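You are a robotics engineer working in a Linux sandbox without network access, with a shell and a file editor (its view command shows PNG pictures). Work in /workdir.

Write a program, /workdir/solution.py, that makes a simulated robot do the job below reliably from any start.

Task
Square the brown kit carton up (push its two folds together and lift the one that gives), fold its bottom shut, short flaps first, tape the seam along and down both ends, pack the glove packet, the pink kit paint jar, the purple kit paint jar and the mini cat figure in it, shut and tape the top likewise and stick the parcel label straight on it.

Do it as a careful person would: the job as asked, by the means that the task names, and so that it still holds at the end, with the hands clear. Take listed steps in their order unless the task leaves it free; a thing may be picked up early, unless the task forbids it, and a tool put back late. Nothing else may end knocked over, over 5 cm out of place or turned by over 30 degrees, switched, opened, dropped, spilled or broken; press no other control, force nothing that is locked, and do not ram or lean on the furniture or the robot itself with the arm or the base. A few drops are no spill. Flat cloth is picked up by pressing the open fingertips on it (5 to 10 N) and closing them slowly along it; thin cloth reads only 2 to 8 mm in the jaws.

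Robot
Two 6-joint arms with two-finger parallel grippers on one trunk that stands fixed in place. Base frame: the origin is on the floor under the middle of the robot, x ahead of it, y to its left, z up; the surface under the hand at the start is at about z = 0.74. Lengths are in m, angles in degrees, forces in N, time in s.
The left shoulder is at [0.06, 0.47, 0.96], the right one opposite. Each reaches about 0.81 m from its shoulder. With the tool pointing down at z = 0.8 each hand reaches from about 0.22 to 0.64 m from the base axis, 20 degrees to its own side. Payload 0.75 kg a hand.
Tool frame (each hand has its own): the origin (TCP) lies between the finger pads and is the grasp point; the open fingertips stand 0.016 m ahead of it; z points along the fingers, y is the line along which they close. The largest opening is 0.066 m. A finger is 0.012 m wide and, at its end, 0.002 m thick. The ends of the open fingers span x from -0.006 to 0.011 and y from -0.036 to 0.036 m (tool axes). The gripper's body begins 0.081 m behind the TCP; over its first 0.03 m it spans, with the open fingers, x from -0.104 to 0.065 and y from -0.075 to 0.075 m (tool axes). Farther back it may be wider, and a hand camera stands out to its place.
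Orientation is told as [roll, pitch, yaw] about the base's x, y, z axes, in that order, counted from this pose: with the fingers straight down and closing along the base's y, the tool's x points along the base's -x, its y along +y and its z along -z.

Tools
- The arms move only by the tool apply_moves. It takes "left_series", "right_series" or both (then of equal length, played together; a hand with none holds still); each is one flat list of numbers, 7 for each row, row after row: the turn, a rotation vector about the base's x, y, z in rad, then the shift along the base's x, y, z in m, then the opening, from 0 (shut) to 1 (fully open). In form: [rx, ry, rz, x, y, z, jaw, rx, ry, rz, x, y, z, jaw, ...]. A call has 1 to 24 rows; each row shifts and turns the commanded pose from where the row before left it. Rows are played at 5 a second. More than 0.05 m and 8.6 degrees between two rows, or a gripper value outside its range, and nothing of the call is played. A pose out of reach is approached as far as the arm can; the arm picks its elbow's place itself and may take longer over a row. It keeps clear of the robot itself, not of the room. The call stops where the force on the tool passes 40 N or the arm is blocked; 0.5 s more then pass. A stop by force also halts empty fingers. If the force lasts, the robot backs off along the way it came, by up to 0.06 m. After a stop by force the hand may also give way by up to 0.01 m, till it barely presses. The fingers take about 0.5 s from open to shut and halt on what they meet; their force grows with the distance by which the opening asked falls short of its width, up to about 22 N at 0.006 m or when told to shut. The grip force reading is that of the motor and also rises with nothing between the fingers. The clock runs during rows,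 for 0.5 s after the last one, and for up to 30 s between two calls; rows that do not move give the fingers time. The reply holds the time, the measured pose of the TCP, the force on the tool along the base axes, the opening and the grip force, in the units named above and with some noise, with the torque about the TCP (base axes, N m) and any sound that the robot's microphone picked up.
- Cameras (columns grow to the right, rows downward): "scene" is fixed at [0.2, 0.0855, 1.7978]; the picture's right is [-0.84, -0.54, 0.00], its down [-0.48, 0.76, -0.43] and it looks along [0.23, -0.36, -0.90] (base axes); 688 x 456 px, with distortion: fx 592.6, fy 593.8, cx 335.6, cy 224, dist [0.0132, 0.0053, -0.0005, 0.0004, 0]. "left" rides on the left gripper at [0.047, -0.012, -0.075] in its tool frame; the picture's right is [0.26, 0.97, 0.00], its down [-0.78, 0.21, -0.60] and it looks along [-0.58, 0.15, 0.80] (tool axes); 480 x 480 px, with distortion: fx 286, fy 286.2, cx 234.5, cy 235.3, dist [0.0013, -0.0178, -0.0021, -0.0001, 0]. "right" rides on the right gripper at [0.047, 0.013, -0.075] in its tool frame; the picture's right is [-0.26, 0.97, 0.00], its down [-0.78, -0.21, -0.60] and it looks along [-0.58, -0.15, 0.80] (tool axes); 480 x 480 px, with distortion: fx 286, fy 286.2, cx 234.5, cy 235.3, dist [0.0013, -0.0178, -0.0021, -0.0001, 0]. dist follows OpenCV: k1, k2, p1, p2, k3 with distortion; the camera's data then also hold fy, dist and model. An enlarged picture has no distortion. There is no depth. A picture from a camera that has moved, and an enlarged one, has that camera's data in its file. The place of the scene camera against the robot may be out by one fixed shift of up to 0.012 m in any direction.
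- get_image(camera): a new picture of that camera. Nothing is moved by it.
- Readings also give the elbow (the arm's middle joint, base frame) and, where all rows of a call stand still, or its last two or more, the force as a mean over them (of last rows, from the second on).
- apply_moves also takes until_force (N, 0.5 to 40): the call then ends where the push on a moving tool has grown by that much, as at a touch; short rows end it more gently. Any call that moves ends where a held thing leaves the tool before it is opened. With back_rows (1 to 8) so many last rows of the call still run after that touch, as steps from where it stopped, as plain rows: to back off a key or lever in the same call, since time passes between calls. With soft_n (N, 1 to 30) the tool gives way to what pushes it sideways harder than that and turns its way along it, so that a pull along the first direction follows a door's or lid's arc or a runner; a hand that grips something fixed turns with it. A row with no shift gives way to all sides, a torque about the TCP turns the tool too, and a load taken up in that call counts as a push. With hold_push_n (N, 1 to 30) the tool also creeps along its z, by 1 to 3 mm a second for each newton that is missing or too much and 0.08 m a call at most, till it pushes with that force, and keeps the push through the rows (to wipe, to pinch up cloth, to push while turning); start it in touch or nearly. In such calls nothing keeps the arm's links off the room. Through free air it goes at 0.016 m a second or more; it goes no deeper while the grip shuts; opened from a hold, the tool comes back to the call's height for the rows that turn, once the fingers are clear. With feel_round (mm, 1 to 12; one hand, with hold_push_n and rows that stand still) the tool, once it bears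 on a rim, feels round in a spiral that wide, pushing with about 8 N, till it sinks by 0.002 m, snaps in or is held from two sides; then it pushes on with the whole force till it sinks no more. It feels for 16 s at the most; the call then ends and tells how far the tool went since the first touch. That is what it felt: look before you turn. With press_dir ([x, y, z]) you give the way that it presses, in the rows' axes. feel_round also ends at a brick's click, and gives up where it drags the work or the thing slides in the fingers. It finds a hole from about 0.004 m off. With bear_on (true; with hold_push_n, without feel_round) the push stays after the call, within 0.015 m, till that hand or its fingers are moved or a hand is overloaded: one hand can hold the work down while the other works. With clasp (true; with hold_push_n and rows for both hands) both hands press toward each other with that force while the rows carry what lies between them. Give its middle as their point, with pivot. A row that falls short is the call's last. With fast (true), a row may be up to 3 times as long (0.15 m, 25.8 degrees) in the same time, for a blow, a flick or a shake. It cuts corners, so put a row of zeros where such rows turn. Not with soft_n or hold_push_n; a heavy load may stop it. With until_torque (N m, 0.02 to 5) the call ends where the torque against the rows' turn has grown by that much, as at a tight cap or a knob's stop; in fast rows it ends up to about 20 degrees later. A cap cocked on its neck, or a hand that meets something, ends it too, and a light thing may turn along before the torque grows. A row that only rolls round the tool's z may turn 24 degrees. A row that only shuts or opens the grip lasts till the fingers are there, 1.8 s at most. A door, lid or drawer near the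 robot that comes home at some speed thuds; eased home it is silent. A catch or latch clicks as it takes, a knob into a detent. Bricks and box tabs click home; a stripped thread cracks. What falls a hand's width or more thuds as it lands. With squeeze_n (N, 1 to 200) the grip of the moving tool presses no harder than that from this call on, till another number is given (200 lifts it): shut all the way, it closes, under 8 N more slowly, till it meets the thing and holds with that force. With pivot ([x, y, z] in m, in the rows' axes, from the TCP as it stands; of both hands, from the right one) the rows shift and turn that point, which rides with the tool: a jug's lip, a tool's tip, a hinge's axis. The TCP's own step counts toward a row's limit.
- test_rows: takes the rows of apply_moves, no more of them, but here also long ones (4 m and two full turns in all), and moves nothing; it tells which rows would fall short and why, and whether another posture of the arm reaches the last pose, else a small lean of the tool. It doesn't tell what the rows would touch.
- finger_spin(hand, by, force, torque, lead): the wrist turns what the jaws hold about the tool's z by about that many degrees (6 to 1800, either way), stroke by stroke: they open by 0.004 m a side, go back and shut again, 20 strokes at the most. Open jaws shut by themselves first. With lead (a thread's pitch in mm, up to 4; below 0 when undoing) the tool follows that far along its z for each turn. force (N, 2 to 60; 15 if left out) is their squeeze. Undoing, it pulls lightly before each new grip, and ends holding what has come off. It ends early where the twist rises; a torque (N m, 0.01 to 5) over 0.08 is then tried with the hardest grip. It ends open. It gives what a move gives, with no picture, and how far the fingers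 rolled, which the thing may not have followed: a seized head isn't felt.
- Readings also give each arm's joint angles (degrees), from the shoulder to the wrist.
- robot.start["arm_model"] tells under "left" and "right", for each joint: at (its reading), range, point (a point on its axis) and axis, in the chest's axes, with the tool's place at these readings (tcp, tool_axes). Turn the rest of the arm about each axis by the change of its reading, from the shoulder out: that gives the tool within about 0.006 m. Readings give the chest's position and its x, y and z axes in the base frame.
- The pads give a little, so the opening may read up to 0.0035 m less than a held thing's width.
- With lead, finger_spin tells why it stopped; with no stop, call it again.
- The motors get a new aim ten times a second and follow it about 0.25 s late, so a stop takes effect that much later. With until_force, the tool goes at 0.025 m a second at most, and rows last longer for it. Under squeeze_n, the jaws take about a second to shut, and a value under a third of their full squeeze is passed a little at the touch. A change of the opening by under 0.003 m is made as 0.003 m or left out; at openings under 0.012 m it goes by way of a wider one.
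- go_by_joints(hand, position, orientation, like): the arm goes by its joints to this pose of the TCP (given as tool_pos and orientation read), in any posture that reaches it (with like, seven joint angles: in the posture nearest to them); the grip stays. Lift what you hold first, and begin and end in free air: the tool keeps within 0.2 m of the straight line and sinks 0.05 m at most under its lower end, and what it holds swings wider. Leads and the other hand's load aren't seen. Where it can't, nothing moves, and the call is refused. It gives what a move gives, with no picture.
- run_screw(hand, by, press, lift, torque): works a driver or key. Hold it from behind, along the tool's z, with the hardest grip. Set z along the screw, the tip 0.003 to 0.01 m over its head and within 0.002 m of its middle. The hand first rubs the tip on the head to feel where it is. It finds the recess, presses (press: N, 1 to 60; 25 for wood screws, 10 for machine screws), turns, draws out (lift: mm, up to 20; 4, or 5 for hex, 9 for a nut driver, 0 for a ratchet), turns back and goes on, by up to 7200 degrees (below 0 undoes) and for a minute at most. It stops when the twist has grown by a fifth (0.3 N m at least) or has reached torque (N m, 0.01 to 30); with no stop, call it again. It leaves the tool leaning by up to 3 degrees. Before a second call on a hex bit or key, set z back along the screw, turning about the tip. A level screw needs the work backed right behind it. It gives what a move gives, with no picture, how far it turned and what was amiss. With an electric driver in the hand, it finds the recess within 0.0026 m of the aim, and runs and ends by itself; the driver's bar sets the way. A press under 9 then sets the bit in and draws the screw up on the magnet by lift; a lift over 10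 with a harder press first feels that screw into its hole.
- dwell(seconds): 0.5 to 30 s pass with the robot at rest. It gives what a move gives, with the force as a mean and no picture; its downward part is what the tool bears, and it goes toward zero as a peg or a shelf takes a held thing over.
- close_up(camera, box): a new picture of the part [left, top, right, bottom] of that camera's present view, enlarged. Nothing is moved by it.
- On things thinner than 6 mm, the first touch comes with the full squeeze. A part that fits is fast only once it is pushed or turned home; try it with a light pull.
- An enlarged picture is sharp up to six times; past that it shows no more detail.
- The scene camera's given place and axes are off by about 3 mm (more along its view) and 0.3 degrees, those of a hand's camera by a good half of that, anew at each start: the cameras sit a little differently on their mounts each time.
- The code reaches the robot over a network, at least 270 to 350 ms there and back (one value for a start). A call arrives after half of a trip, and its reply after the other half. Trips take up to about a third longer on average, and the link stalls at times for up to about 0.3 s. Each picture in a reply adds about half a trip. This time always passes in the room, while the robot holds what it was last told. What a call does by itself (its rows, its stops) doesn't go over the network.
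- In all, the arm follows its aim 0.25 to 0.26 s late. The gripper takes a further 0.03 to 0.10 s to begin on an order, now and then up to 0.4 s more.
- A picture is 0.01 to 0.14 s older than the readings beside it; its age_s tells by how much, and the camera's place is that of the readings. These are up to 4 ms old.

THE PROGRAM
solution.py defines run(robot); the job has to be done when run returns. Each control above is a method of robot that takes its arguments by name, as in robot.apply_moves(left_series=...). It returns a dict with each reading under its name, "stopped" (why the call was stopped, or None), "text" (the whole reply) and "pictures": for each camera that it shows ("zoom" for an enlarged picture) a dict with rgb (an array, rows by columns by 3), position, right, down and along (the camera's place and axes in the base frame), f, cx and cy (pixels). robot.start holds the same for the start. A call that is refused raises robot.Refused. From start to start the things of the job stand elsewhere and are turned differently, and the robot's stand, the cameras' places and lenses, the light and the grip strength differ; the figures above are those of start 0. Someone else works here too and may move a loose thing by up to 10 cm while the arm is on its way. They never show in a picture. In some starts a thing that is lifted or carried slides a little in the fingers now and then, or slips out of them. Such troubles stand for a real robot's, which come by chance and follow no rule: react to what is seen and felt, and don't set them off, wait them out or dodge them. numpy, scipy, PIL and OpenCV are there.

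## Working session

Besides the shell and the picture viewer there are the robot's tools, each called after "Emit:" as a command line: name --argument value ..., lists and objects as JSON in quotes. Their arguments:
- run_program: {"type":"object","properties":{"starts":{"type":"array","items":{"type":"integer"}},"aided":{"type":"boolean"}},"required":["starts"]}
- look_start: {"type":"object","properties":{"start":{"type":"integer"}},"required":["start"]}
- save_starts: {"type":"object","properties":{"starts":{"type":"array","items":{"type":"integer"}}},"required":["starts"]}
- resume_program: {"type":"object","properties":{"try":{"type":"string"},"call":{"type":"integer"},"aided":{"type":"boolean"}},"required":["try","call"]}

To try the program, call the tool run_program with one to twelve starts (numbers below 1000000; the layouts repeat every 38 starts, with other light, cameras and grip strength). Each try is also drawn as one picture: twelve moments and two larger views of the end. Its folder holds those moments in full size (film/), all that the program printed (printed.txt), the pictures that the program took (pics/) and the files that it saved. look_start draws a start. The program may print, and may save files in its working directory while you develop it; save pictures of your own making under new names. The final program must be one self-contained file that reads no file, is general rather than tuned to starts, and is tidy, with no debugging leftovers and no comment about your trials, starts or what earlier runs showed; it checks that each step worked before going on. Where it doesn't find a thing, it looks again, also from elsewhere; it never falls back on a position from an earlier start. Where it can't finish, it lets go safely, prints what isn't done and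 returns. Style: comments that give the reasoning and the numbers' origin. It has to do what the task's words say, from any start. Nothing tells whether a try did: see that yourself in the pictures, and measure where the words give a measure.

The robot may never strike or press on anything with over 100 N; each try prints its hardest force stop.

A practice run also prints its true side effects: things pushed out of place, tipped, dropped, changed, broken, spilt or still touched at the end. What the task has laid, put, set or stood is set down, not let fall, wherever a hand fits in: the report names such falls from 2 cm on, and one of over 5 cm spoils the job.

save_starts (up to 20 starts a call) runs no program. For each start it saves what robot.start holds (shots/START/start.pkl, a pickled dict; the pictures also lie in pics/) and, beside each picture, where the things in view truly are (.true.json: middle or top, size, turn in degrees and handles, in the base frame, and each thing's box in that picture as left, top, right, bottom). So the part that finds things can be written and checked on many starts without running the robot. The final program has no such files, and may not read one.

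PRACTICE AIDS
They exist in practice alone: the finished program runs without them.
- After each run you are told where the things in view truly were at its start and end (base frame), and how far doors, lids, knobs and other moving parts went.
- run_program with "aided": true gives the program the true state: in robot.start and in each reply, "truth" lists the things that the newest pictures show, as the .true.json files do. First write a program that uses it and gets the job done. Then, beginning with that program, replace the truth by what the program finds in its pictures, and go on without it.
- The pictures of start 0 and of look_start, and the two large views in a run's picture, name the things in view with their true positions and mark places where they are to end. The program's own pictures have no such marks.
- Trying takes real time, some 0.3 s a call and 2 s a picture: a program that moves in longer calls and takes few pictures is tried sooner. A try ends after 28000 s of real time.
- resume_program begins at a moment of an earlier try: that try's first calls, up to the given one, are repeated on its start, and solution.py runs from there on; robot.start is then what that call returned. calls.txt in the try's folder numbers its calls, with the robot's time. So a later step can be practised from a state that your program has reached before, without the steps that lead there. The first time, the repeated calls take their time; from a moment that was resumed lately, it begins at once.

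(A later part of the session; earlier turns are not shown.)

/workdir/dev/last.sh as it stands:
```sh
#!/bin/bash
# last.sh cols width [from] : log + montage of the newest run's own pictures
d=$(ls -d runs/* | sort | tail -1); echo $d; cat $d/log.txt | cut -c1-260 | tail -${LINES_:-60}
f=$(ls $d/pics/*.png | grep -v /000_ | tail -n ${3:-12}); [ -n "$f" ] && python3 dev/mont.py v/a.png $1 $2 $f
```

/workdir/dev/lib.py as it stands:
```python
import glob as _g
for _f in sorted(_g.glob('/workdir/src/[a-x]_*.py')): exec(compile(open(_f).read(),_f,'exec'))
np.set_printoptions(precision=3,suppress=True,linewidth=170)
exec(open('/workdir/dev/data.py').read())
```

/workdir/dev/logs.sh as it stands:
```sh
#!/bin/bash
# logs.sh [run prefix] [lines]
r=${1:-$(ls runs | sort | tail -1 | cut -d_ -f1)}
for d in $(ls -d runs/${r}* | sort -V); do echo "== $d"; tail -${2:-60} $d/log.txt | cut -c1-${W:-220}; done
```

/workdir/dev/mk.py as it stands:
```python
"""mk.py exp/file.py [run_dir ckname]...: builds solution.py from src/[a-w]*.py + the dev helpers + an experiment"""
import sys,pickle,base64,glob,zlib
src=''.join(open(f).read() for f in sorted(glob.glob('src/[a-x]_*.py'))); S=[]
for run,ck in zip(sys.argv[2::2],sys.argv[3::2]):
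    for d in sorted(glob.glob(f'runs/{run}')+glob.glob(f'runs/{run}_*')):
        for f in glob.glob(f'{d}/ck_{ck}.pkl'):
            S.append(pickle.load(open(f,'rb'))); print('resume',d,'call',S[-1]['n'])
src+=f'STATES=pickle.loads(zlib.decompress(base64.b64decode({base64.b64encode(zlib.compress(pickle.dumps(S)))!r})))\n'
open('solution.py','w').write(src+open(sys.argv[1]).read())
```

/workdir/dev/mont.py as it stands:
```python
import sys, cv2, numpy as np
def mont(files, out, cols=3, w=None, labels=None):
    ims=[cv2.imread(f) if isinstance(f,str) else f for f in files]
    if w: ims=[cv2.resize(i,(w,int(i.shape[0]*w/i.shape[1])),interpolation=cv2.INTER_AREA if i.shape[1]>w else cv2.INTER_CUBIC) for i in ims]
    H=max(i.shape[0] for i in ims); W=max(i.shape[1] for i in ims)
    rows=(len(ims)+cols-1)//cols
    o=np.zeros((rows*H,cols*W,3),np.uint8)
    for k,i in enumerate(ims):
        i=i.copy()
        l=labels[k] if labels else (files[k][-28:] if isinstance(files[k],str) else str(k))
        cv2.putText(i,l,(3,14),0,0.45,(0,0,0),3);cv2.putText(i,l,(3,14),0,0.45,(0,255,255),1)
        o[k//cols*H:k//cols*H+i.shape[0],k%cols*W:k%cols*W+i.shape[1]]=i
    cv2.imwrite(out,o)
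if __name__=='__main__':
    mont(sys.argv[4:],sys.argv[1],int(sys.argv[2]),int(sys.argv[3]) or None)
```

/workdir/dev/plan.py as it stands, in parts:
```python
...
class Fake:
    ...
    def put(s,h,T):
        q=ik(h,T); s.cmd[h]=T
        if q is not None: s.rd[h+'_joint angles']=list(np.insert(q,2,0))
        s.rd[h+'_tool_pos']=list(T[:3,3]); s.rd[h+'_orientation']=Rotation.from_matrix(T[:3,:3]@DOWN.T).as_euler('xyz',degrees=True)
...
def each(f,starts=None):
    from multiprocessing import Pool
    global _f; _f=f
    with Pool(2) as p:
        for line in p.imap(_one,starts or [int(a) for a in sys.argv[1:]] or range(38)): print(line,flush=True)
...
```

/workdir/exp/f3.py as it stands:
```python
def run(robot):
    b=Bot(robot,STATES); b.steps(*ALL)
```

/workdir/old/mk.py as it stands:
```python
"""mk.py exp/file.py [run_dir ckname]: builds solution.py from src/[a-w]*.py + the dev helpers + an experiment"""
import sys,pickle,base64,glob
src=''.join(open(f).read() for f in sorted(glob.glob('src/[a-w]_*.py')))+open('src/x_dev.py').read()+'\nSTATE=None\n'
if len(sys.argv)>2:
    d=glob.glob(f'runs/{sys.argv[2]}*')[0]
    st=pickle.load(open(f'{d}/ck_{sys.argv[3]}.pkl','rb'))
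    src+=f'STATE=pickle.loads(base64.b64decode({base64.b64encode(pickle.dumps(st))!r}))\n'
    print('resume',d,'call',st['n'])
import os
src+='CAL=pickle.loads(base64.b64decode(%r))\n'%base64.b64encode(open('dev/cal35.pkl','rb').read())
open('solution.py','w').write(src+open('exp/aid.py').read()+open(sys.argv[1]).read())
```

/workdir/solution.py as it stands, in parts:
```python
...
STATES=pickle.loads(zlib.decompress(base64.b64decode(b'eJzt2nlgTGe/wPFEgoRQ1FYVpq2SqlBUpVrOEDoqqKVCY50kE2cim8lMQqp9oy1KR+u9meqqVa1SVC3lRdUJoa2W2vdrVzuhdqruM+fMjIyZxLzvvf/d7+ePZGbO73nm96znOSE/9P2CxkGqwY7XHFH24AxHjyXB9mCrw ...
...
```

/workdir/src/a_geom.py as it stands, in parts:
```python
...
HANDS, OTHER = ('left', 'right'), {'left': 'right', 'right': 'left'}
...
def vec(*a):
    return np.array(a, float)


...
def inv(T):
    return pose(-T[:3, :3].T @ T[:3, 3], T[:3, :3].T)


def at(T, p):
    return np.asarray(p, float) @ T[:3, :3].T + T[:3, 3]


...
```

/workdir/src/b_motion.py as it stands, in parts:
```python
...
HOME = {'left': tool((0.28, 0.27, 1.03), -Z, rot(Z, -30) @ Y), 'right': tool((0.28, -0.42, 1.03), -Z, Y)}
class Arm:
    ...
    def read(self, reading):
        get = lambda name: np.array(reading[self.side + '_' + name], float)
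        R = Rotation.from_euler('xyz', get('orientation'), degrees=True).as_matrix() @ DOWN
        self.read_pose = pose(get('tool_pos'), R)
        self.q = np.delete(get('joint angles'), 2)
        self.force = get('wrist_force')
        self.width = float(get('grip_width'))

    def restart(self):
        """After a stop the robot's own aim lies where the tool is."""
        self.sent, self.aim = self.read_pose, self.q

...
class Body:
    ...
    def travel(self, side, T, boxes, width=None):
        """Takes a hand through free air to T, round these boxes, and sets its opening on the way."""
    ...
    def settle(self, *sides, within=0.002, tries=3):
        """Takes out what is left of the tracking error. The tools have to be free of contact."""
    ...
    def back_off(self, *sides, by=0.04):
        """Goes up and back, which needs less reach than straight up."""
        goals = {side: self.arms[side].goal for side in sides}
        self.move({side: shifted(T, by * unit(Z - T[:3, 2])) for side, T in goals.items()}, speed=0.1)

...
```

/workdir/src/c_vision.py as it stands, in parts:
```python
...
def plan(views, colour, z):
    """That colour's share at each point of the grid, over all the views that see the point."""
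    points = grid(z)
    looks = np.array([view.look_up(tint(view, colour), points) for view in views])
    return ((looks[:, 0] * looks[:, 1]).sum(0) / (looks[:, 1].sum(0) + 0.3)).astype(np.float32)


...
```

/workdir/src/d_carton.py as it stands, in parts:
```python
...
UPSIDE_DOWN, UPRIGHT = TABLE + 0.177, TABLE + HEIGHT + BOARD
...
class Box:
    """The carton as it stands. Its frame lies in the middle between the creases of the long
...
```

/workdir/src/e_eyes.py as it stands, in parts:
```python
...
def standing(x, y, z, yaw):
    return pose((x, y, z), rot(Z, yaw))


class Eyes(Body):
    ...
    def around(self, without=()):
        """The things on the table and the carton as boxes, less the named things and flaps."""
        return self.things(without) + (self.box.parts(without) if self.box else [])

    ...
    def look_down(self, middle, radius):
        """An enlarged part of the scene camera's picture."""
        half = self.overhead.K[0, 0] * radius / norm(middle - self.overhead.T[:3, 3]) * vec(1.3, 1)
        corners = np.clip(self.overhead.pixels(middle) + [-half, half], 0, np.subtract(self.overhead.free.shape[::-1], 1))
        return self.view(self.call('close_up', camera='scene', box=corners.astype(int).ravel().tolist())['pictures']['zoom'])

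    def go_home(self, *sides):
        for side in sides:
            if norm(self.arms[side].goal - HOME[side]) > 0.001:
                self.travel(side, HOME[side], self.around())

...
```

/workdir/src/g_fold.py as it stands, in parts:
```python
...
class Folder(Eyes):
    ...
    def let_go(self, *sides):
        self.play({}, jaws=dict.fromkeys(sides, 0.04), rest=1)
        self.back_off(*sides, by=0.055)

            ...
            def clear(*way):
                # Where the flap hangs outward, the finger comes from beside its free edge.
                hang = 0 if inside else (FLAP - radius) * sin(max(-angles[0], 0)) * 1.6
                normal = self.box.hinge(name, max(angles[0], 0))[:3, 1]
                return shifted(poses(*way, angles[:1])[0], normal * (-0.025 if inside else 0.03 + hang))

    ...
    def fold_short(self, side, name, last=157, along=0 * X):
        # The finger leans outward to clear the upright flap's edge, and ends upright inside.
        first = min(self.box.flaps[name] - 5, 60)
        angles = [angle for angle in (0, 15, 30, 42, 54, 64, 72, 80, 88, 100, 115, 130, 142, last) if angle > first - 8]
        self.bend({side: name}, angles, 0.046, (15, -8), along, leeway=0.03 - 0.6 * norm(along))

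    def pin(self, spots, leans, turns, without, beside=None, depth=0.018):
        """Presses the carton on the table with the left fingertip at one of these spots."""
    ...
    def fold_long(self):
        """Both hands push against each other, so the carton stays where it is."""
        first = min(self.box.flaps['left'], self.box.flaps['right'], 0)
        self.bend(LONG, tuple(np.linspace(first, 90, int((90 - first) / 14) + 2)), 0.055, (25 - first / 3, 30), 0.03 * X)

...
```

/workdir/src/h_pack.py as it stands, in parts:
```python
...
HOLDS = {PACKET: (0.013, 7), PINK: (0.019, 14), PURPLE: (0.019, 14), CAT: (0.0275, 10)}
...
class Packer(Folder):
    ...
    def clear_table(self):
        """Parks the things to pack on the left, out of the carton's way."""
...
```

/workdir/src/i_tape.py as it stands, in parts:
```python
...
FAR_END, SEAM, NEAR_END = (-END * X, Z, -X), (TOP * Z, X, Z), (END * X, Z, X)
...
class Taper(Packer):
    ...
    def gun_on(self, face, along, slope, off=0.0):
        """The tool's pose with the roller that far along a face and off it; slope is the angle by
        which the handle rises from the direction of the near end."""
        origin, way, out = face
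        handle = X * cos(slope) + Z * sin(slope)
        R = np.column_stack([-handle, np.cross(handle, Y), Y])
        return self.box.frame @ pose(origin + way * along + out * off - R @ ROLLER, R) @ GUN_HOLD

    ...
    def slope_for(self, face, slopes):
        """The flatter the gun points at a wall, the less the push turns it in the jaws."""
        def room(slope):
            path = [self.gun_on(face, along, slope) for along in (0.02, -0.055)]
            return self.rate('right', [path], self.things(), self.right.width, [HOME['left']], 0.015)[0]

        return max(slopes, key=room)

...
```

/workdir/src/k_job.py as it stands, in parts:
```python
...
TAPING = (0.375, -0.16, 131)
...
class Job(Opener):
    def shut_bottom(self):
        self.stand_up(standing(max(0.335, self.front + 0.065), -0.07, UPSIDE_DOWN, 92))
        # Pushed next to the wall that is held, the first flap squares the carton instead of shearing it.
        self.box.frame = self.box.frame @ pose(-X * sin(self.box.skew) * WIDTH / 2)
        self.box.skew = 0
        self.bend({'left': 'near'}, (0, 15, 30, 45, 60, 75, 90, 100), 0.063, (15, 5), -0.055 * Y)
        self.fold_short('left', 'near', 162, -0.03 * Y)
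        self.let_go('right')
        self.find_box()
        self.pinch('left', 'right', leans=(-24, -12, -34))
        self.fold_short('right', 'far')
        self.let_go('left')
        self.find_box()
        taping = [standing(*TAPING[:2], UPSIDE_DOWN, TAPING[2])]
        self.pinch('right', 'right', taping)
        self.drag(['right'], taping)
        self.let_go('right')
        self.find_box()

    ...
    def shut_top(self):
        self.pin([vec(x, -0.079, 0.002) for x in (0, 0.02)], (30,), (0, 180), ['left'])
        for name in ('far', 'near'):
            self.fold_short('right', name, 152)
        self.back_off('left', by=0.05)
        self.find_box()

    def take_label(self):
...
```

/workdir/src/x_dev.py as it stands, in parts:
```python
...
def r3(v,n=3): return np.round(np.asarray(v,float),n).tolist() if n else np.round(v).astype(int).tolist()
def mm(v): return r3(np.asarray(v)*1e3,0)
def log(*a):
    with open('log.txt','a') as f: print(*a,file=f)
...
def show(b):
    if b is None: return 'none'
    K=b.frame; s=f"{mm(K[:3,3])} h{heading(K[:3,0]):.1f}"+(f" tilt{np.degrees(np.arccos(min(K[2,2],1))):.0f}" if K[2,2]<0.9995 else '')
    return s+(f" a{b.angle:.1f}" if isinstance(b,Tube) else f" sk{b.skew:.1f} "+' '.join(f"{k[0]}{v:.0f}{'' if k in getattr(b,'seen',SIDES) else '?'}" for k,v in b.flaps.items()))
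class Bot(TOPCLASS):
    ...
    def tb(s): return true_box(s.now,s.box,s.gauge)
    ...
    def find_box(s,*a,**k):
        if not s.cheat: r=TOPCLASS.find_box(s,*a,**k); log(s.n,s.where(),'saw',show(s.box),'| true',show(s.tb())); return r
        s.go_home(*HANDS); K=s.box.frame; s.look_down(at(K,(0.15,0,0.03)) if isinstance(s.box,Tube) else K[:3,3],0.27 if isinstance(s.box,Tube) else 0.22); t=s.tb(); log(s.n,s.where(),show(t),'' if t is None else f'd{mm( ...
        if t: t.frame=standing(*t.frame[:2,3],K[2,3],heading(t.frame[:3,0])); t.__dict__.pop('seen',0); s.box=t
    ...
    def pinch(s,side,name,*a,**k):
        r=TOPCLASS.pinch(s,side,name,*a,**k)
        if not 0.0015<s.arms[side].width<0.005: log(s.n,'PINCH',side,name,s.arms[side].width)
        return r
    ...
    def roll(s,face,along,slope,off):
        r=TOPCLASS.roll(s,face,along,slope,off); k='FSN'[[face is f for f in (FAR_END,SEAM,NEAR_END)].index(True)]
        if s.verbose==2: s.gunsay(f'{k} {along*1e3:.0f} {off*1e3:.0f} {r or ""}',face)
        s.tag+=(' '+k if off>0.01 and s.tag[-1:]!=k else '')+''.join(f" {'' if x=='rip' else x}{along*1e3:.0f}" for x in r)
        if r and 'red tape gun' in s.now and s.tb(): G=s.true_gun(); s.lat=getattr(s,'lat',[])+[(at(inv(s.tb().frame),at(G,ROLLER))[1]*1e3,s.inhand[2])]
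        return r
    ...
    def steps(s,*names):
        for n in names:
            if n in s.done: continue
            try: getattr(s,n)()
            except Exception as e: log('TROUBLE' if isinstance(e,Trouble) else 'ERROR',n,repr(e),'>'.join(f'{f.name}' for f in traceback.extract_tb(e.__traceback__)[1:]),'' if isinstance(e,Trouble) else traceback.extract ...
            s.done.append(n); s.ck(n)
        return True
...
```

View /workdir/v/a.png

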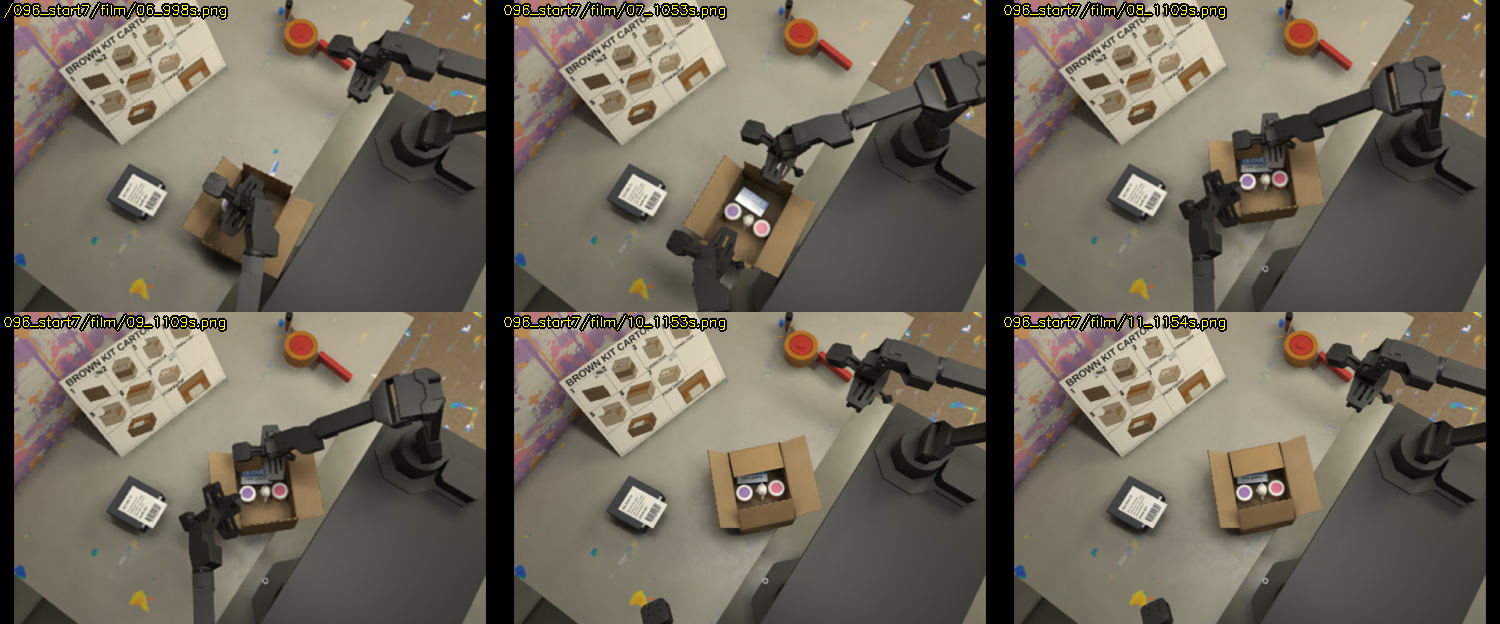

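```bash
cd /workdir; cat > exp/f9.py <<'E'
def run(robot):
    b=Bot(robot,STATES); b.verbose=1
    def say(tag='',hands=HANDS,s=b):
        t=s.tb(); log(s.n,*[f"{h[0].upper()}{mm(a.lag)}{mm(at(inv(t.frame),at(a.tcp,(0.003,0,0.016))))}{r3(a.force,0)}" for h,a in s.arms.items()],show(t))
        if s.n in (611,613): s.look_down(s.box.frame[:3,3],0.17); s.n-=1
    b.say=say
    b.steps('shut_top')
E
python3 dev/mk.py exp/f9.py 096_start7 fill
```

```text
resume runs/096_start7 call 578
```

Emit:
resume_program --try "096_start7" --call 578 --aided true

```text
start 7: the program crashed; ended at 1150 s after 41 calls; force stops 2, the hardest at 47 N; side effects: none; picture: runs/097_start7/film.png
truly, at the start (base frame, m): brown kit carton middle [0.417, -0.251, 0.742], turned -78.0 degrees; glove packet middle [0.494, -0.038, 0.753], turned 94.0 degrees; brown kit carton inside top [0.374, -0.26, 0.818], turned -78.0 degrees; kit paint jar middle [0.52, 0.164, 0.765], turned -27.0 degrees; kit paint jar middle [0.619, -0.094, 0.765], turned -123.0 degrees; mini cat figure middle [0.375, 0.024, 0.778], turned 122.0 degrees; parcel label middle [0.617, 0.068, 0.815], turned -84.0 degrees; brown kit carton left wall middle [0.41, -0.217, 0.748], turned to 2.0 degrees (shut 90.0, open 0.0); brown kit carton left bottom flap middle [0.327, -0.234, 0.748], turned to 0.0 degrees (shut 90.0, open 0.0); brown kit carton front bottom flap middle [0.33, -0.269, 0.742], turned to 0.0 degrees (shut 90.0, open 0.0); brown kit carton back wall middle [0.448, -0.398, 0.751], turned to 178.0 degrees (shut 90.0, open 0.0); brown kit carton back bottom flap middle [0.361, -0.416, 0.751], turned to 0.0 degrees (shut 90.0, open 0.0); brown kit carton left top flap middle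 [0.493, -0.199, 0.748], turned to 0.0 degrees (shut 90.0, open 0.0); brown kit carton front top flap middle [0.504, -0.233, 0.742], turned to 0.0 degrees (shut 90.0, open 0.0); brown kit carton back top flap middle [0.535, -0.38, 0.751], turned to 0.0 degrees (shut 90.0, open 0.0); red tape gun middle [0.487, -0.636, 0.769], turned -10.0 degrees
truly, at the end (base frame, m): brown kit carton middle [0.325, -0.219, 0.792], turned 135.0 degrees; glove packet middle [0.424, -0.189, 0.76], turned -140.0 degrees; brown kit carton inside top [0.379, -0.165, 0.748], turned 135.0 degrees; kit paint jar middle [0.341, -0.192, 0.768], turned 58.0 degrees; kit paint jar middle [0.409, -0.128, 0.768], turned -30.0 degrees; mini cat figure middle [0.373, -0.161, 0.782], turned 130.0 degrees; parcel label middle [0.617, 0.068, 0.815], turned -84.0 degrees; brown kit carton front top flap middle [0.301, -0.243, 0.862], turned to -61.0 degrees (shut 90.0, open 0.0); brown kit carton left top flap middle [0.429, -0.216, 0.84], turned to 89.3 degrees (shut 90.0, open 0.0); brown kit carton left wall middle [0.456, -0.242, 0.792], turned to 88.0 degrees (shut 90.0, open 0.0); brown kit carton right top flap middle [0.314, -0.098, 0.871], turned to 33.4 degrees (shut 90.0, open 0.0); brown kit carton front bottom flap middle [0.352, -0.192, 0.742], turned to 90.0 degrees (shut 90.0, open 0.0); brown kit carton left bottom flap middle [0.429, -0.216, 0.745], turned to 89.7 degrees (shut 90.0, open 0.0); brown kit carton back top flap middle [0.449, -0.089, 0.871], turned to -42.8 degrees (shut 90.0, open 0.0); brown kit carton right wall middle [0.299, -0.084, 0.792], turned to 88.0 degrees (shut 90.0, open 0.0); red tape gun middle [0.49, -0.641, 0.769], turned -10.0 degrees
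truly, parts that move: brown kit carton left wall turns from 90 (shut) to 0 (open) degrees: 2 at the start, 2 to 88 on the way, 88 at the end; brown kit carton left bottom flap turns from 90 (shut) to 0 (open) degrees: 0 at the start, 0 to 91.1 on the way, 89.7 at the end; brown kit carton front bottom flap turns from 90 (shut) to 0 (open) degrees: 0 at the start, 0 to 90.3 on the way, 90 at the end; brown kit carton back wall turns from 90 (shut) to 0 (open) degrees: 178 at the start, 92 to 178 on the way, 92 at the end; brown kit carton back bottom flap turns from 90 (shut) to 0 (open) degrees: 0 at the start, 0 to 90.4 on the way, 90 at the end; brown kit carton left top flap turns from 90 (shut) to 0 (open) degrees: 0 at the start, -6.3 to 148.2 on the way, 89.3 at the end; brown kit carton front top flap turns from 90 (shut) to 0 (open) degrees: 0 at the start, -104.4 to 0 on the way, -61 at the end; brown kit carton back top flap turns from 90 (shut) to 0 (open) degrees: 0 at the start, -71.9 to 9.1 on the way, -42.8 at the end
Traceback (most recent call last):
  File "solution.py", line 2055, in run
    b.steps('shut_top')
    ~~~~~~~^^^^^^^^^^^^
  File "solution.py", line 2045, in steps
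    s.done.append(n); s.ck(n)
                      ~~~~^^^
  File "solution.py", line 1949, in ck
    pickle.dump(freeze({k:v for k,v in s.__dict__.items() if k not in ('robot','left','right','last','verbose','cheat')}),open(f'ck_{name}.pkl','wb')); open('cks.txt','a').write(f'{name} {s.n} {s.t:.0f}\n')
    ~~~~~~~~~~~^^^^^^^^^^^^^^^^^^^^^^^^^^^^^^^^^^^^^^^^^^^^^^^^^^^^^^^^^^^^^^^^^^^^^^^^^^^^^^^^^^^^^^^^^^^^^^^^^^^^^^^^^^^^^^^^^^^^^^^^^^^^^^^^^^^^^^^
AttributeError: Can't get local object 'run.<locals>.say'
```

```bash
cd /workdir; dev/last.sh 3 520 3
```

```text
runs/097_start7
resumed 578 ['survey', 'clear_table', 'square_up', 'shut_bottom', 'seal_bottom', 'swivel', 'flip', 'fill']
578 best shut_top>pin left [[0.02, -0.08, 0.0], 30.0, 35.0, 0.0] 12
581 best shut_top>fold_short>bend right [0.0, 8.0, 0.0, 0.6] 14
585 L[-1, -7, 16][15, -69, 2][-2, 1, 13] R[-1, -2, -1][-115, 24, 40][11, 3, -2] [378, -158, 847] h130.5 tilt2 sk-2.0 n-1 f4 l-62 r-61
586 L[0, -7, 16][15, -69, 2][0, 2, 13] R[1, -6, -1][-107, 24, 39][11, -1, 0] [379, -158, 847] h130.4 tilt2 sk-2.0 n-1 f11 l-62 r-61
587 L[-1, -6, 15][15, -69, 1][-2, 3, 12] R[2, -8, -1][-94, 24, 36][12, -2, 1] [379, -157, 847] h130.4 tilt3 sk-2.0 n-1 f27 l-62 r-61
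588 L[-1, -6, 15][15, -69, 1][-2, 3, 13] R[4, -8, 1][-84, 23, 32][10, -3, 0] [379, -157, 847] h130.4 tilt3 sk-2.0 n-1 f39 l-62 r-61
589 L[-1, -7, 15][15, -69, 1][-1, 1, 12] R[3, -8, 1][-76, 23, 24][11, -1, 0] [379, -158, 847] h130.5 tilt2 sk-2.0 n-1 f53 l-62 r-61
590 L[-2, -7, 15][15, -69, 1][-2, 1, 12] R[2, -7, 2][-69, 22, 19][8, -2, 2] [378, -158, 847] h130.5 tilt2 sk-2.0 n-1 f62 l-62 r-61
591 L[-1, -7, 15][15, -70, 1][-2, 0, 11] R[1, -4, 0][-65, 21, 11][3, -3, 7] [378, -158, 846] h130.5 sk-2.0 n-1 f73 l-62 r-61
592 L[-2, -8, 15][15, -69, 1][-1, 0, 12] R[-1, -3, 0][-63, 21, 6][0, -2, 7] [377, -159, 846] h130.4 sk-2.0 n-1 f78 l-62 r-61
593 L[-2, -8, 15][15, -69, 1][-2, -1, 11] R[-3, -2, -1][-63, 21, -1][0, -2, 7] [377, -159, 846] h130.3 sk-2.0 n-1 f86 l-62 r-61
594 L[-3, -9, 16][15, -69, 2][-1, -1, 11] R[-3, -1, 0][-63, 20, -7][-2, 0, 6] [377, -159, 845] h130.4 sk-2.0 n-1 f94 l-63 r-61
595 L[-3, -9, 16][15, -69, 2][-2, -2, 12] R[-4, 1, 0][-65, 19, -20][-2, 2, 6] [377, -159, 845] h130.4 sk-2.0 n-1 f109 l-63 r-61
596 L[-3, -9, 16][15, -69, 2][-1, 0, 11] R[-5, 3, 0][-71, 18, -30][-1, 4, 6] [377, -159, 845] h130.4 sk-2.0 n-1 f123 l-63 r-61
597 L[-3, -9, 16][15, -69, 2][-1, -1, 12] R[-5, 3, 0][-78, 18, -38][0, 4, 4] [377, -159, 845] h130.3 sk-2.0 n-1 f136 l-63 r-61
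598 L[-3, -9, 15][15, -69, 1][0, -1, 11] R[-5, 3, 0][-86, 18, -42][-2, 3, 5] [376, -160, 845] h130.4 sk-2.0 n-1 f147 l-63 r-61
601 best shut_top>fold_short>bend right [0.0, -11.0, 280.0, 0.0] 14
604 L[-3, -9, 14][15, -69, 0][-2, 0, 12] R[-1, 0, -3][115, 4, 39][2, 12, -1] [377, -160, 845] h130.4 sk-2.0 n6 f89 l-64 r-61
605 L[-2, -8, 14][15, -70, 0][-1, -1, 11] R[-4, 4, -1][106, 2, 43][0, 13, 0] [377, -159, 845] h130.4 sk-2.0 n14 f89 l-64 r-61
606 L[-2, -8, 14][15, -70, 0][-2, -2, 11] R[-5, 4, -1][92, 2, 39][1, 12, 1] [377, -159, 845] h130.5 sk-2.0 n30 f89 l-64 r-61
607 L[-1, -8, 15][15, -69, 1][0, -3, 10] R[-7, 8, 4][89, 2, 38][-4, 10, 3] [380, -160, 845] h131.2 sk-2.0 n34 f89 l-64 r-61
608 L[1, -6, 14][16, -69, 1][0, -1, 12] R[-6, 7, 8][80, 1, 33][-3, 6, 3] [386, -160, 844] h134.1 sk-2.0 n44 f89 l-67 r-61
609 L[1, -6, 14][16, -69, 1][0, 0, 10] R[-1, 4, 9][71, 1, 24][-4, 2, 12] [385, -160, 844] h134.1 sk-2.0 n57 f89 l-67 r-61
610 L[1, -6, 14][16, -69, 1][2, -2, 9] R[1, 5, 15][73, -1, 22][-6, 0, 31] [385, -160, 844] h134.1 sk-2.0 n58 f89 l-67 r-61
611 !!  row 1 (right ) at 44 N  shut_top>fold_short>bend>trace
611 L[1, -7, 15][16, -68, 1][-3, 3, 1] R[0, 0, 0][75, -2, 21][-2, -3, -1] [386, -160, 844] h134.2 sk-2.0 n58 f89 l-67 r-61
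613 !!  row 5 (right ) at 47 N  shut_top>fold_short>bend
618 shut_top [389, -160, 844] h135.0 sk-2.0 n33 f89 l-43 r-61 d[13, 1],5
```

View /workdir/v/a.png

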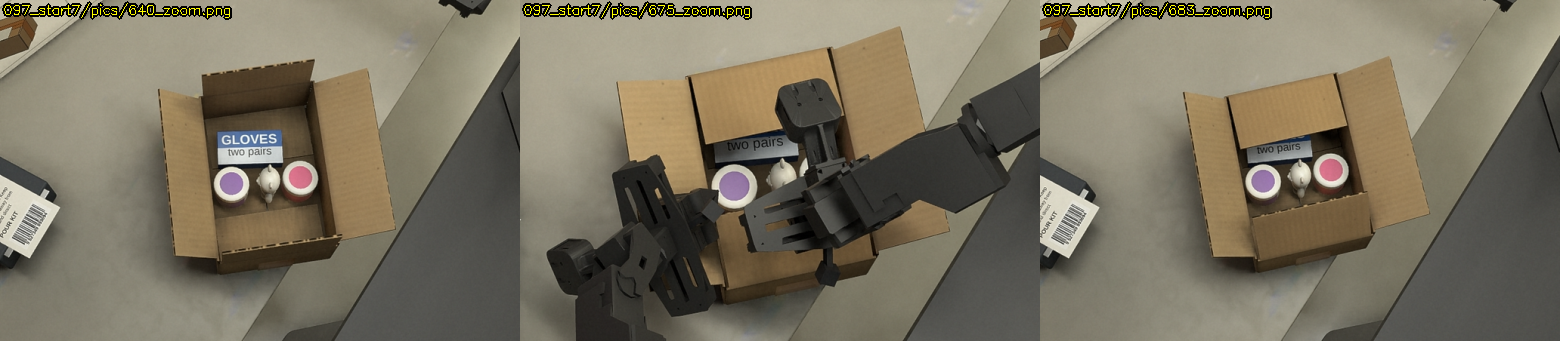

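```bash
cd /workdir; cat > /tmp/t2.py <<'E'
exec(open('/workdir/dev/plan.py').read())
def f(b0):
    b0.clear_table(); out=[]
    for n in HOLDS: b0.places.pop(n)
    for l in (-35,-45,-55,-65):
        b=copy.deepcopy(b0) if 0 else b0
        b.notes.clear(); b.box=Box(standing(*TAPING[:2],UPRIGHT,TAPING[2]),-2); b.box.flaps.update(left=l,right=-56)
        try:
            b.pinch('left','left'); w=b.way
            for name in ('far','near'): b.fold_short('right',name,152)
            b.let_go('left'); b.go_home(*HANDS)
            out.append(f'\n  {l} {w} '+' '.join(b.notes))
        except Trouble as e: out.append(f'\n  {l} {e} '+' '.join(b.notes)); b.robot.put('left',HOME['left']); b.left.read(b.robot.rd); b.left.restart()
    b.notes.clear(); return ''.join(out)
each(f)
E
OMP_NUM_THREADS=1 python3 /tmp/t2.py 7 3
```

```text
7  
  -35 (44, 12, -1) pinch.l30 bend.r15 bend.r16
  -45 (44, 0, 1) pinch.l30 bend.r14 bend.r15
  -55 (44, 0, 1) pinch.l30 bend.r14 bend.r15
  -65 (44, 0, 1) pinch.l30 bend.r14 bend.r14 [237 calls 847 rows 9s]
3  
  -35 (44, 12, 1) pinch.l30 bend.r15 bend.r15
  -45 (44, 0, 1) pinch.l30 bend.r14 bend.r15
  -55 (44, 0, 1) pinch.l29 bend.r14 bend.r15
  -65 (34, 0, 1) pinch.l11 bend.r14 bend.r14 [211 calls 706 rows 8s]
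```

```bash
cd /workdir; python3 - <<'E'
s=open('src/k_job.py').read()
s=s.replace("""        self.pin([vec(x, -0.079, 0.002) for x in (0, 0.02)], (30,), (0, 180), ['left'])
""","""        self.pinch('left', 'left')
""").replace("""152)
        self.back_off('left', by=0.05)
""","""152)
        self.let_go('left')
""")
open('src/k_job.py','w').write(s)
E
python3 dev/mk.py exp/f3.py 096_start7 fill
```

```text
resume runs/096_start7 call 578
```

Emit:
resume_program --try "096_start7" --call 578 --aided true

```text
start 7: the program ran to its end; ended at 1296 s after 135 calls; force stops 0; side effects: kit carton back top is still touched; kit carton front top is still touched; pk gun is still touched; picture: runs/098_start7/film.png
truly, at the start (base frame, m): brown kit carton middle [0.417, -0.251, 0.742], turned -78.0 degrees; glove packet middle [0.494, -0.038, 0.753], turned 94.0 degrees; brown kit carton inside top [0.374, -0.26, 0.818], turned -78.0 degrees; kit paint jar middle [0.52, 0.164, 0.765], turned -27.0 degrees; kit paint jar middle [0.619, -0.094, 0.765], turned -123.0 degrees; mini cat figure middle [0.375, 0.024, 0.778], turned 122.0 degrees; parcel label middle [0.617, 0.068, 0.815], turned -84.0 degrees; brown kit carton left wall middle [0.41, -0.217, 0.748], turned to 2.0 degrees (shut 90.0, open 0.0); brown kit carton left bottom flap middle [0.327, -0.234, 0.748], turned to 0.0 degrees (shut 90.0, open 0.0); brown kit carton front bottom flap middle [0.33, -0.269, 0.742], turned to 0.0 degrees (shut 90.0, open 0.0); brown kit carton back wall middle [0.448, -0.398, 0.751], turned to 178.0 degrees (shut 90.0, open 0.0); brown kit carton back bottom flap middle [0.361, -0.416, 0.751], turned to 0.0 degrees (shut 90.0, open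 0.0); brown kit carton left top flap middle [0.493, -0.199, 0.748], turned to 0.0 degrees (shut 90.0, open 0.0); brown kit carton front top flap middle [0.504, -0.233, 0.742], turned to 0.0 degrees (shut 90.0, open 0.0); brown kit carton back top flap middle [0.535, -0.38, 0.751], turned to 0.0 degrees (shut 90.0, open 0.0); red tape gun middle [0.487, -0.636, 0.769], turned -10.0 degrees
truly, at the end (base frame, m): brown kit carton middle [0.315, -0.21, 0.792], turned 131.0 degrees; glove packet middle [0.417, -0.187, 0.76], turned -144.0 degrees; kit paint jar middle [0.334, -0.184, 0.768], turned 54.0 degrees; mini cat figure middle [0.368, -0.156, 0.782], turned 126.0 degrees; parcel label middle [0.617, 0.068, 0.815], turned -84.0 degrees; brown kit carton right top flap middle [0.325, -0.101, 0.838], turned to 92.0 degrees (shut 90.0, open 0.0); brown kit carton back top flap middle [0.4, -0.131, 0.843], turned to 90.4 degrees (shut 90.0, open 0.0); brown kit carton front top flap middle [0.344, -0.185, 0.843], turned to 90.3 degrees (shut 90.0, open 0.0); red tape gun middle [0.559, -0.37, 0.953], turned 121.0 degrees; brown kit carton right wall middle [0.299, -0.073, 0.792], turned to 88.0 degrees (shut 90.0, open 0.0); brown kit carton back wall middle [0.429, -0.106, 0.792], turned to 92.0 degrees (shut 90.0, open 0.0); brown kit carton left top flap middle [0.419, -0.215, 0.839], turned to 90.6 degrees (shut 90.0, open 0.0); brown kit carton back bottom flap middle [0.4, -0.131, 0.742], turned to 90.0 degrees (shut 90.0, open 0.0); brown kit carton front bottom flap middle [0.344, -0.185, 0.742], turned to 90.0 degrees (shut 90.0, open 0.0); brown kit carton left bottom flap middle [0.419, -0.215, 0.745], turned to 89.7 degrees (shut 90.0, open 0.0);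 brown kit carton left wall middle [0.445, -0.243, 0.792], turned to 88.0 degrees (shut 90.0, open 0.0)
truly, parts that move: brown kit carton left wall turns from 90 (shut) to 0 (open) degrees: 2 at the start, 2 to 88 on the way, 88 at the end; brown kit carton left bottom flap turns from 90 (shut) to 0 (open) degrees: 0 at the start, 0 to 89.9 on the way, 89.7 at the end; brown kit carton front bottom flap turns from 90 (shut) to 0 (open) degrees: 0 at the start, 0 to 90.2 on the way, 90 at the end; brown kit carton back wall turns from 90 (shut) to 0 (open) degrees: 178 at the start, 92 to 178 on the way, 92 at the end; brown kit carton back bottom flap turns from 90 (shut) to 0 (open) degrees: 0 at the start, 0 to 90.2 on the way, 90 at the end; brown kit carton left top flap turns from 90 (shut) to 0 (open) degrees: 0 at the start, -0.8 to 148.8 on the way, 90.6 at the end; brown kit carton front top flap turns from 90 (shut) to 0 (open) degrees: 0 at the start, -61.1 to 90.3 on the way, 90.3 at the end; brown kit carton back top flap turns from 90 (shut) to 0 (open) degrees: 0 at the start, -44.6 to 90.4 on the way, 90.4 at the end
```

```bash
cd /workdir; W=260 dev/logs.sh
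```

```text
== runs/098_start7
resumed 578 ['survey', 'clear_table', 'square_up', 'shut_bottom', 'seal_bottom', 'swivel', 'flip', 'fill']
624 shut_top [375, -161, 844] h130.3 sk-2.0 n92 f90 l-43 r-61 d[-1, 0],-0
624 best seal>fold_long>bend left [0.0, -40.0, 325.0, -0.3] 5
647 seal [383, -155, 844] h130.7 sk-2.0 n92 f90 l47 r44 d[8, 6],0
658 gun w21.8 [-2, 6, -1]
712 tape  F
TROUBLE seal_top Trouble('the tape does not stick to the end of the carton') seal_top>seal>tape>tape>tape_up 
```

```bash
cd /workdir; cat > exp/f9.py <<'E'
def run(robot):
    b=Bot(robot,STATES); b.verbose=2
    b.seal=0; del b.seal
    b.steps('fold_long','find_box','take_gun','hold_seam')
    b.extra=np.zeros(3)
    first=b.slope_for(FAR_END, (142, 135, 128, 121)); log('slope',first)
    b.travel('right', b.gun_on(FAR_END, -0.052, first, 0.025), b.around()); b.settle('right')
    for along,off in ((-0.052,0.015),(-0.052,-0.018),(-0.045,-0.018),(-0.038,-0.018),(-0.031,-0.018),(-0.024,-0.018),(-0.017,-0.018),(-0.01,-0.018)):
        b.roll(FAR_END,along,first,off); log(r3(b.right.force,0),mm(b.right.lag))
    b.look_down(b.box.frame[:3,3],0.25)
E
python3 dev/mk.py exp/f9.py 098_start7 shut_top
```

```text
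resume runs/098_start7 call 624
```

Emit:
resume_program --try "098_start7" --call 624 --aided true

```text
start 7: the program ran to its end; ended at 1253 s after 53 calls; force stops 0; side effects: kit carton right top is still touched; pk gun is still touched; kit carton back top is still touched; kit carton front top is still touched; picture: runs/099_start7/film.png
truly, at the start (base frame, m): brown kit carton middle [0.417, -0.251, 0.742], turned -78.0 degrees; glove packet middle [0.494, -0.038, 0.753], turned 94.0 degrees; brown kit carton inside top [0.374, -0.26, 0.818], turned -78.0 degrees; kit paint jar middle [0.52, 0.164, 0.765], turned -27.0 degrees; kit paint jar middle [0.619, -0.094, 0.765], turned -123.0 degrees; mini cat figure middle [0.375, 0.024, 0.778], turned 122.0 degrees; parcel label middle [0.617, 0.068, 0.815], turned -84.0 degrees; brown kit carton left wall middle [0.41, -0.217, 0.748], turned to 2.0 degrees (shut 90.0, open 0.0); brown kit carton left bottom flap middle [0.327, -0.234, 0.748], turned to 0.0 degrees (shut 90.0, open 0.0); brown kit carton front bottom flap middle [0.33, -0.269, 0.742], turned to 0.0 degrees (shut 90.0, open 0.0); brown kit carton back wall middle [0.448, -0.398, 0.751], turned to 178.0 degrees (shut 90.0, open 0.0); brown kit carton back bottom flap middle [0.361, -0.416, 0.751], turned to 0.0 degrees (shut 90.0, open 0.0); brown kit carton left top flap middle [0.493, -0.199, 0.748], turned to 0.0 degrees (shut 90.0, open 0.0); brown kit carton front top flap middle [0.504, -0.233, 0.742], turned to 0.0 degrees (shut 90.0, open 0.0); brown kit carton back top flap middle [0.535, -0.38, 0.751], turned to 0.0 degrees (shut 90.0, open 0.0); red tape gun middle [0.487, -0.636, 0.769], turned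 -10.0 degrees
truly, at the end (base frame, m): glove packet middle [0.426, -0.174, 0.76], turned -151.0 degrees; kit paint jar middle [0.343, -0.16, 0.768], turned 47.0 degrees; kit paint jar middle [0.422, -0.111, 0.768], turned -40.0 degrees; parcel label middle [0.617, 0.068, 0.815], turned -84.0 degrees; brown kit carton right top flap middle [0.344, -0.076, 0.83], turned to 103.6 degrees (shut 90.0, open 0.0); brown kit carton right wall middle [0.323, -0.046, 0.792], turned to 88.0 degrees (shut 90.0, open 0.0); red tape gun middle [0.532, -0.351, 0.898], turned 119.0 degrees; brown kit carton front top flap middle [0.332, -0.177, 0.88], turned to 16.6 degrees (shut 90.0, open 0.0); brown kit carton back top flap middle [0.43, -0.105, 0.875], turned to 33.9 degrees (shut 90.0, open 0.0); brown kit carton back wall middle [0.448, -0.093, 0.792], turned to 92.0 degrees (shut 90.0, open 0.0); brown kit carton front bottom flap middle [0.355, -0.162, 0.742], turned to 90.0 degrees (shut 90.0, open 0.0); brown kit carton back bottom flap middle [0.416, -0.115, 0.742], turned to 90.0 degrees (shut 90.0, open 0.0); brown kit carton left top flap middle [0.426, -0.2, 0.84], turned to 89.3 degrees (shut 90.0, open 0.0); brown kit carton left bottom flap middle [0.426, -0.2, 0.745], turned to 89.7 degrees (shut 90.0, open 0.0); brown kit carton left wall middle [0.448, -0.231, 0.792], turned to 88.0 degrees (shut 90.0, open 0.0); leaflet middle [0.827, -0.249, 0.873], turned -105.0 degrees
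truly, parts that move: brown kit carton left wall turns from 90 (shut) to 0 (open) degrees: 2 at the start, 2 to 88 on the way, 88 at the end; brown kit carton left bottom flap turns from 90 (shut) to 0 (open) degrees: 0 at the start, 0 to 89.9 on the way, 89.7 at the end; brown kit carton front bottom flap turns from 90 (shut) to 0 (open) degrees: 0 at the start, 0 to 90.2 on the way, 90 at the end; brown kit carton back wall turns from 90 (shut) to 0 (open) degrees: 178 at the start, 92 to 178 on the way, 92 at the end; brown kit carton back bottom flap turns from 90 (shut) to 0 (open) degrees: 0 at the start, 0 to 90.2 on the way, 90 at the end; brown kit carton left top flap turns from 90 (shut) to 0 (open) degrees: 0 at the start, -0.8 to 148.8 on the way, 89.3 at the end; brown kit carton front top flap turns from 90 (shut) to 0 (open) degrees: 0 at the start, -61.1 to 69.4 on the way, 16.6 at the end; brown kit carton back top flap turns from 90 (shut) to 0 (open) degrees: 0 at the start, -44.6 to 73.6 on the way, 33.9 at the end
```

```bash
cd /workdir; dev/last.sh 1 800 1
```

```text
runs/099_start7
resumed 624 ['survey', 'clear_table', 'square_up', 'shut_bottom', 'seal_bottom', 'swivel', 'flip', 'fill', 'shut_top']
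624 best fold_long>bend left [0.0, -40.0, 325.0, -0.3] 5
647  [393, -144, 844] h125.9 sk-2.0 n92 f89 l34 r26 d[19, 17],-4
656 gun w21.8 [-1, 5, 0]
slope 135
669 F -52 15  [-59, -11, 8] in hand [0, 5, 0] [3, 1, -14] box [-4, -9, -2]
[12, -2, -8] [-2, 0, -6]
670 F -52 -18 ['rip'] [-60, -12, 0] in hand [1, 5, 0] [4, 4, -16] box [5, -7, -1]
[13, -6, -8] [3, -9, -4]
671 F -45 -18  [-52, -10, 0] in hand [-1, 4, 1] [5, 5, -12] box [5, -7, -1]
[3, -3, -9] [4, -8, -4]
672 F -38 -18  [-47, -7, 0] in hand [-1, 4, 1] [5, 7, -12] box [5, -7, -2]
[4, -4, -10] [3, -7, -5]
673 F -31 -18  [-38, -10, 0] in hand [0, 5, 1] [4, 7, -13] box [5, -7, -2]
[3, -3, -10] [3, -7, -4]
674 F -24 -18  [-31, -9, -1] in hand [0, 4, 1] [5, 6, -12] box [5, -7, -2]
[3, -4, -10] [3, -7, -5]
675 F -17 -18  [-23, -10, 1] in hand [0, 5, 2] [4, 8, -14] box [5, -7, -2]
[4, -5, -9] [3, -7, -5]
676 F -10 -18  [-18, -10, 0] in hand [0, 4, 2] [5, 7, -13] box [5, -7, -2]
[3, -3, -10] [3, -7, -6]
```

View /workdir/v/a.png

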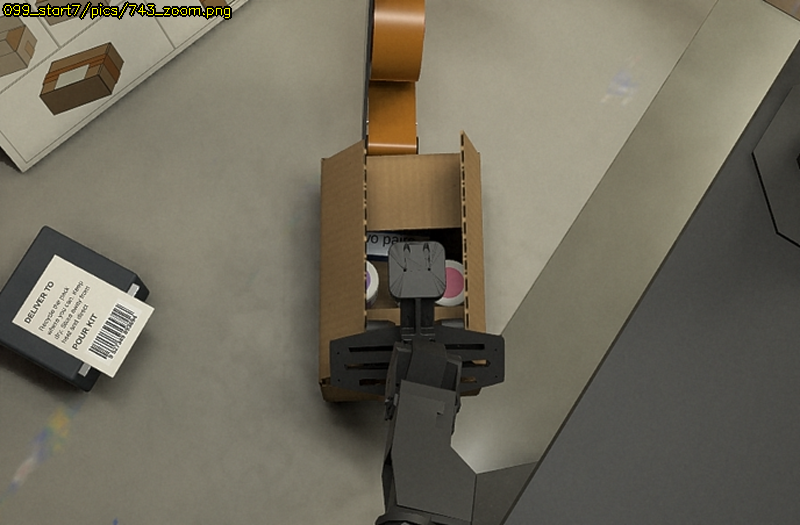

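```bash
cd /workdir; cat > exp/f9.py <<'E'
class B2(Bot):
    def say(s,tag='',hands=HANDS):
        t=s.tb(); log(s.n,tag,*[f"{h[0].upper()}{mm(a.lag)}{mm(at(inv(t.frame),at(a.tcp,(0.003,0,0.016))))}w{a.width*1e3:.1f}" for h,a in s.arms.items()],show(t))
def run(robot):
    b=B2(robot,STATES); b.verbose=1
    b.fold_long(); b.find_box()
E
python3 dev/mk.py exp/f9.py 098_start7 shut_top
```

```text
resume runs/098_start7 call 624
```

Emit:
resume_program --try "098_start7" --call 624 --aided true

```text
start 7: the program ran to its end; ended at 1204 s after 23 calls; force stops 0; side effects: none; picture: runs/100_start7/film.png
truly, at the start (base frame, m): brown kit carton middle [0.417, -0.251, 0.742], turned -78.0 degrees; glove packet middle [0.494, -0.038, 0.753], turned 94.0 degrees; brown kit carton inside top [0.374, -0.26, 0.818], turned -78.0 degrees; kit paint jar middle [0.52, 0.164, 0.765], turned -27.0 degrees; kit paint jar middle [0.619, -0.094, 0.765], turned -123.0 degrees; mini cat figure middle [0.375, 0.024, 0.778], turned 122.0 degrees; parcel label middle [0.617, 0.068, 0.815], turned -84.0 degrees; brown kit carton left wall middle [0.41, -0.217, 0.748], turned to 2.0 degrees (shut 90.0, open 0.0); brown kit carton left bottom flap middle [0.327, -0.234, 0.748], turned to 0.0 degrees (shut 90.0, open 0.0); brown kit carton front bottom flap middle [0.33, -0.269, 0.742], turned to 0.0 degrees (shut 90.0, open 0.0); brown kit carton back wall middle [0.448, -0.398, 0.751], turned to 178.0 degrees (shut 90.0, open 0.0); brown kit carton back bottom flap middle [0.361, -0.416, 0.751], turned to 0.0 degrees (shut 90.0, open 0.0); brown kit carton left top flap middle [0.493, -0.199, 0.748], turned to 0.0 degrees (shut 90.0, open 0.0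); brown kit carton front top flap middle [0.504, -0.233, 0.742], turned to 0.0 degrees (shut 90.0, open 0.0); brown kit carton back top flap middle [0.535, -0.38, 0.751], turned to 0.0 degrees (shut 90.0, open 0.0); red tape gun middle [0.487, -0.636, 0.769], turned -10.0 degrees
truly, at the end (base frame, m): brown kit carton middle [0.315, -0.209, 0.792], turned 130.0 degrees; glove packet middle [0.417, -0.187, 0.76], turned -145.0 degrees; kit paint jar middle [0.334, -0.183, 0.769], turned 53.0 degrees; mini cat figure middle [0.368, -0.155, 0.782], turned 125.0 degrees; parcel label middle [0.617, 0.068, 0.815], turned -84.0 degrees; brown kit carton front top flap middle [0.336, -0.191, 0.87], turned to 45.9 degrees (shut 90.0, open 0.0); brown kit carton left top flap middle [0.419, -0.214, 0.839], turned to 89.5 degrees (shut 90.0, open 0.0); brown kit carton left wall middle [0.444, -0.243, 0.792], turned to 88.0 degrees (shut 90.0, open 0.0); brown kit carton back top flap middle [0.408, -0.124, 0.868], turned to 48.6 degrees (shut 90.0, open 0.0); brown kit carton right top flap middle [0.326, -0.1, 0.838], turned to 92.0 degrees (shut 90.0, open 0.0); brown kit carton front bottom flap middle [0.344, -0.184, 0.742], turned to 90.0 degrees (shut 90.0, open 0.0); brown kit carton left bottom flap middle [0.419, -0.214, 0.745], turned to 89.7 degrees (shut 90.0, open 0.0); brown kit carton right wall middle [0.3, -0.072, 0.792], turned to 88.0 degrees (shut 90.0, open 0.0); red tape gun middle [0.49, -0.641, 0.769], turned -10.0 degrees; brown kit carton back wall middle [0.429, -0.106, 0.792], turned to 92.0 degrees (shut 90.0, open 0.0); brown kit carton back bottom flap middle [0.4, -0.13, 0.742], turned to 90.0 degrees (shut 90.0, open 0.0)
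truly, parts that move: brown kit carton left wall turns from 90 (shut) to 0 (open) degrees: 2 at the start, 2 to 88 on the way, 88 at the end; brown kit carton left bottom flap turns from 90 (shut) to 0 (open) degrees: 0 at the start, 0 to 89.7 on the way, 89.7 at the end; brown kit carton front bottom flap turns from 90 (shut) to 0 (open) degrees: 0 at the start, 0 to 90 on the way, 90 at the end; brown kit carton back wall turns from 90 (shut) to 0 (open) degrees: 178 at the start, 92 to 178 on the way, 92 at the end; brown kit carton back bottom flap turns from 90 (shut) to 0 (open) degrees: 0 at the start, 0 to 90 on the way, 90 at the end; brown kit carton left top flap turns from 90 (shut) to 0 (open) degrees: 0 at the start, 0 to 89.7 on the way, 89.5 at the end; brown kit carton front top flap turns from 90 (shut) to 0 (open) degrees: 0 at the start, -61.1 to 89.1 on the way, 45.9 at the end; brown kit carton back top flap turns from 90 (shut) to 0 (open) degrees: 0 at the start, -42.8 to 86.7 on the way, 48.6 at the end
```

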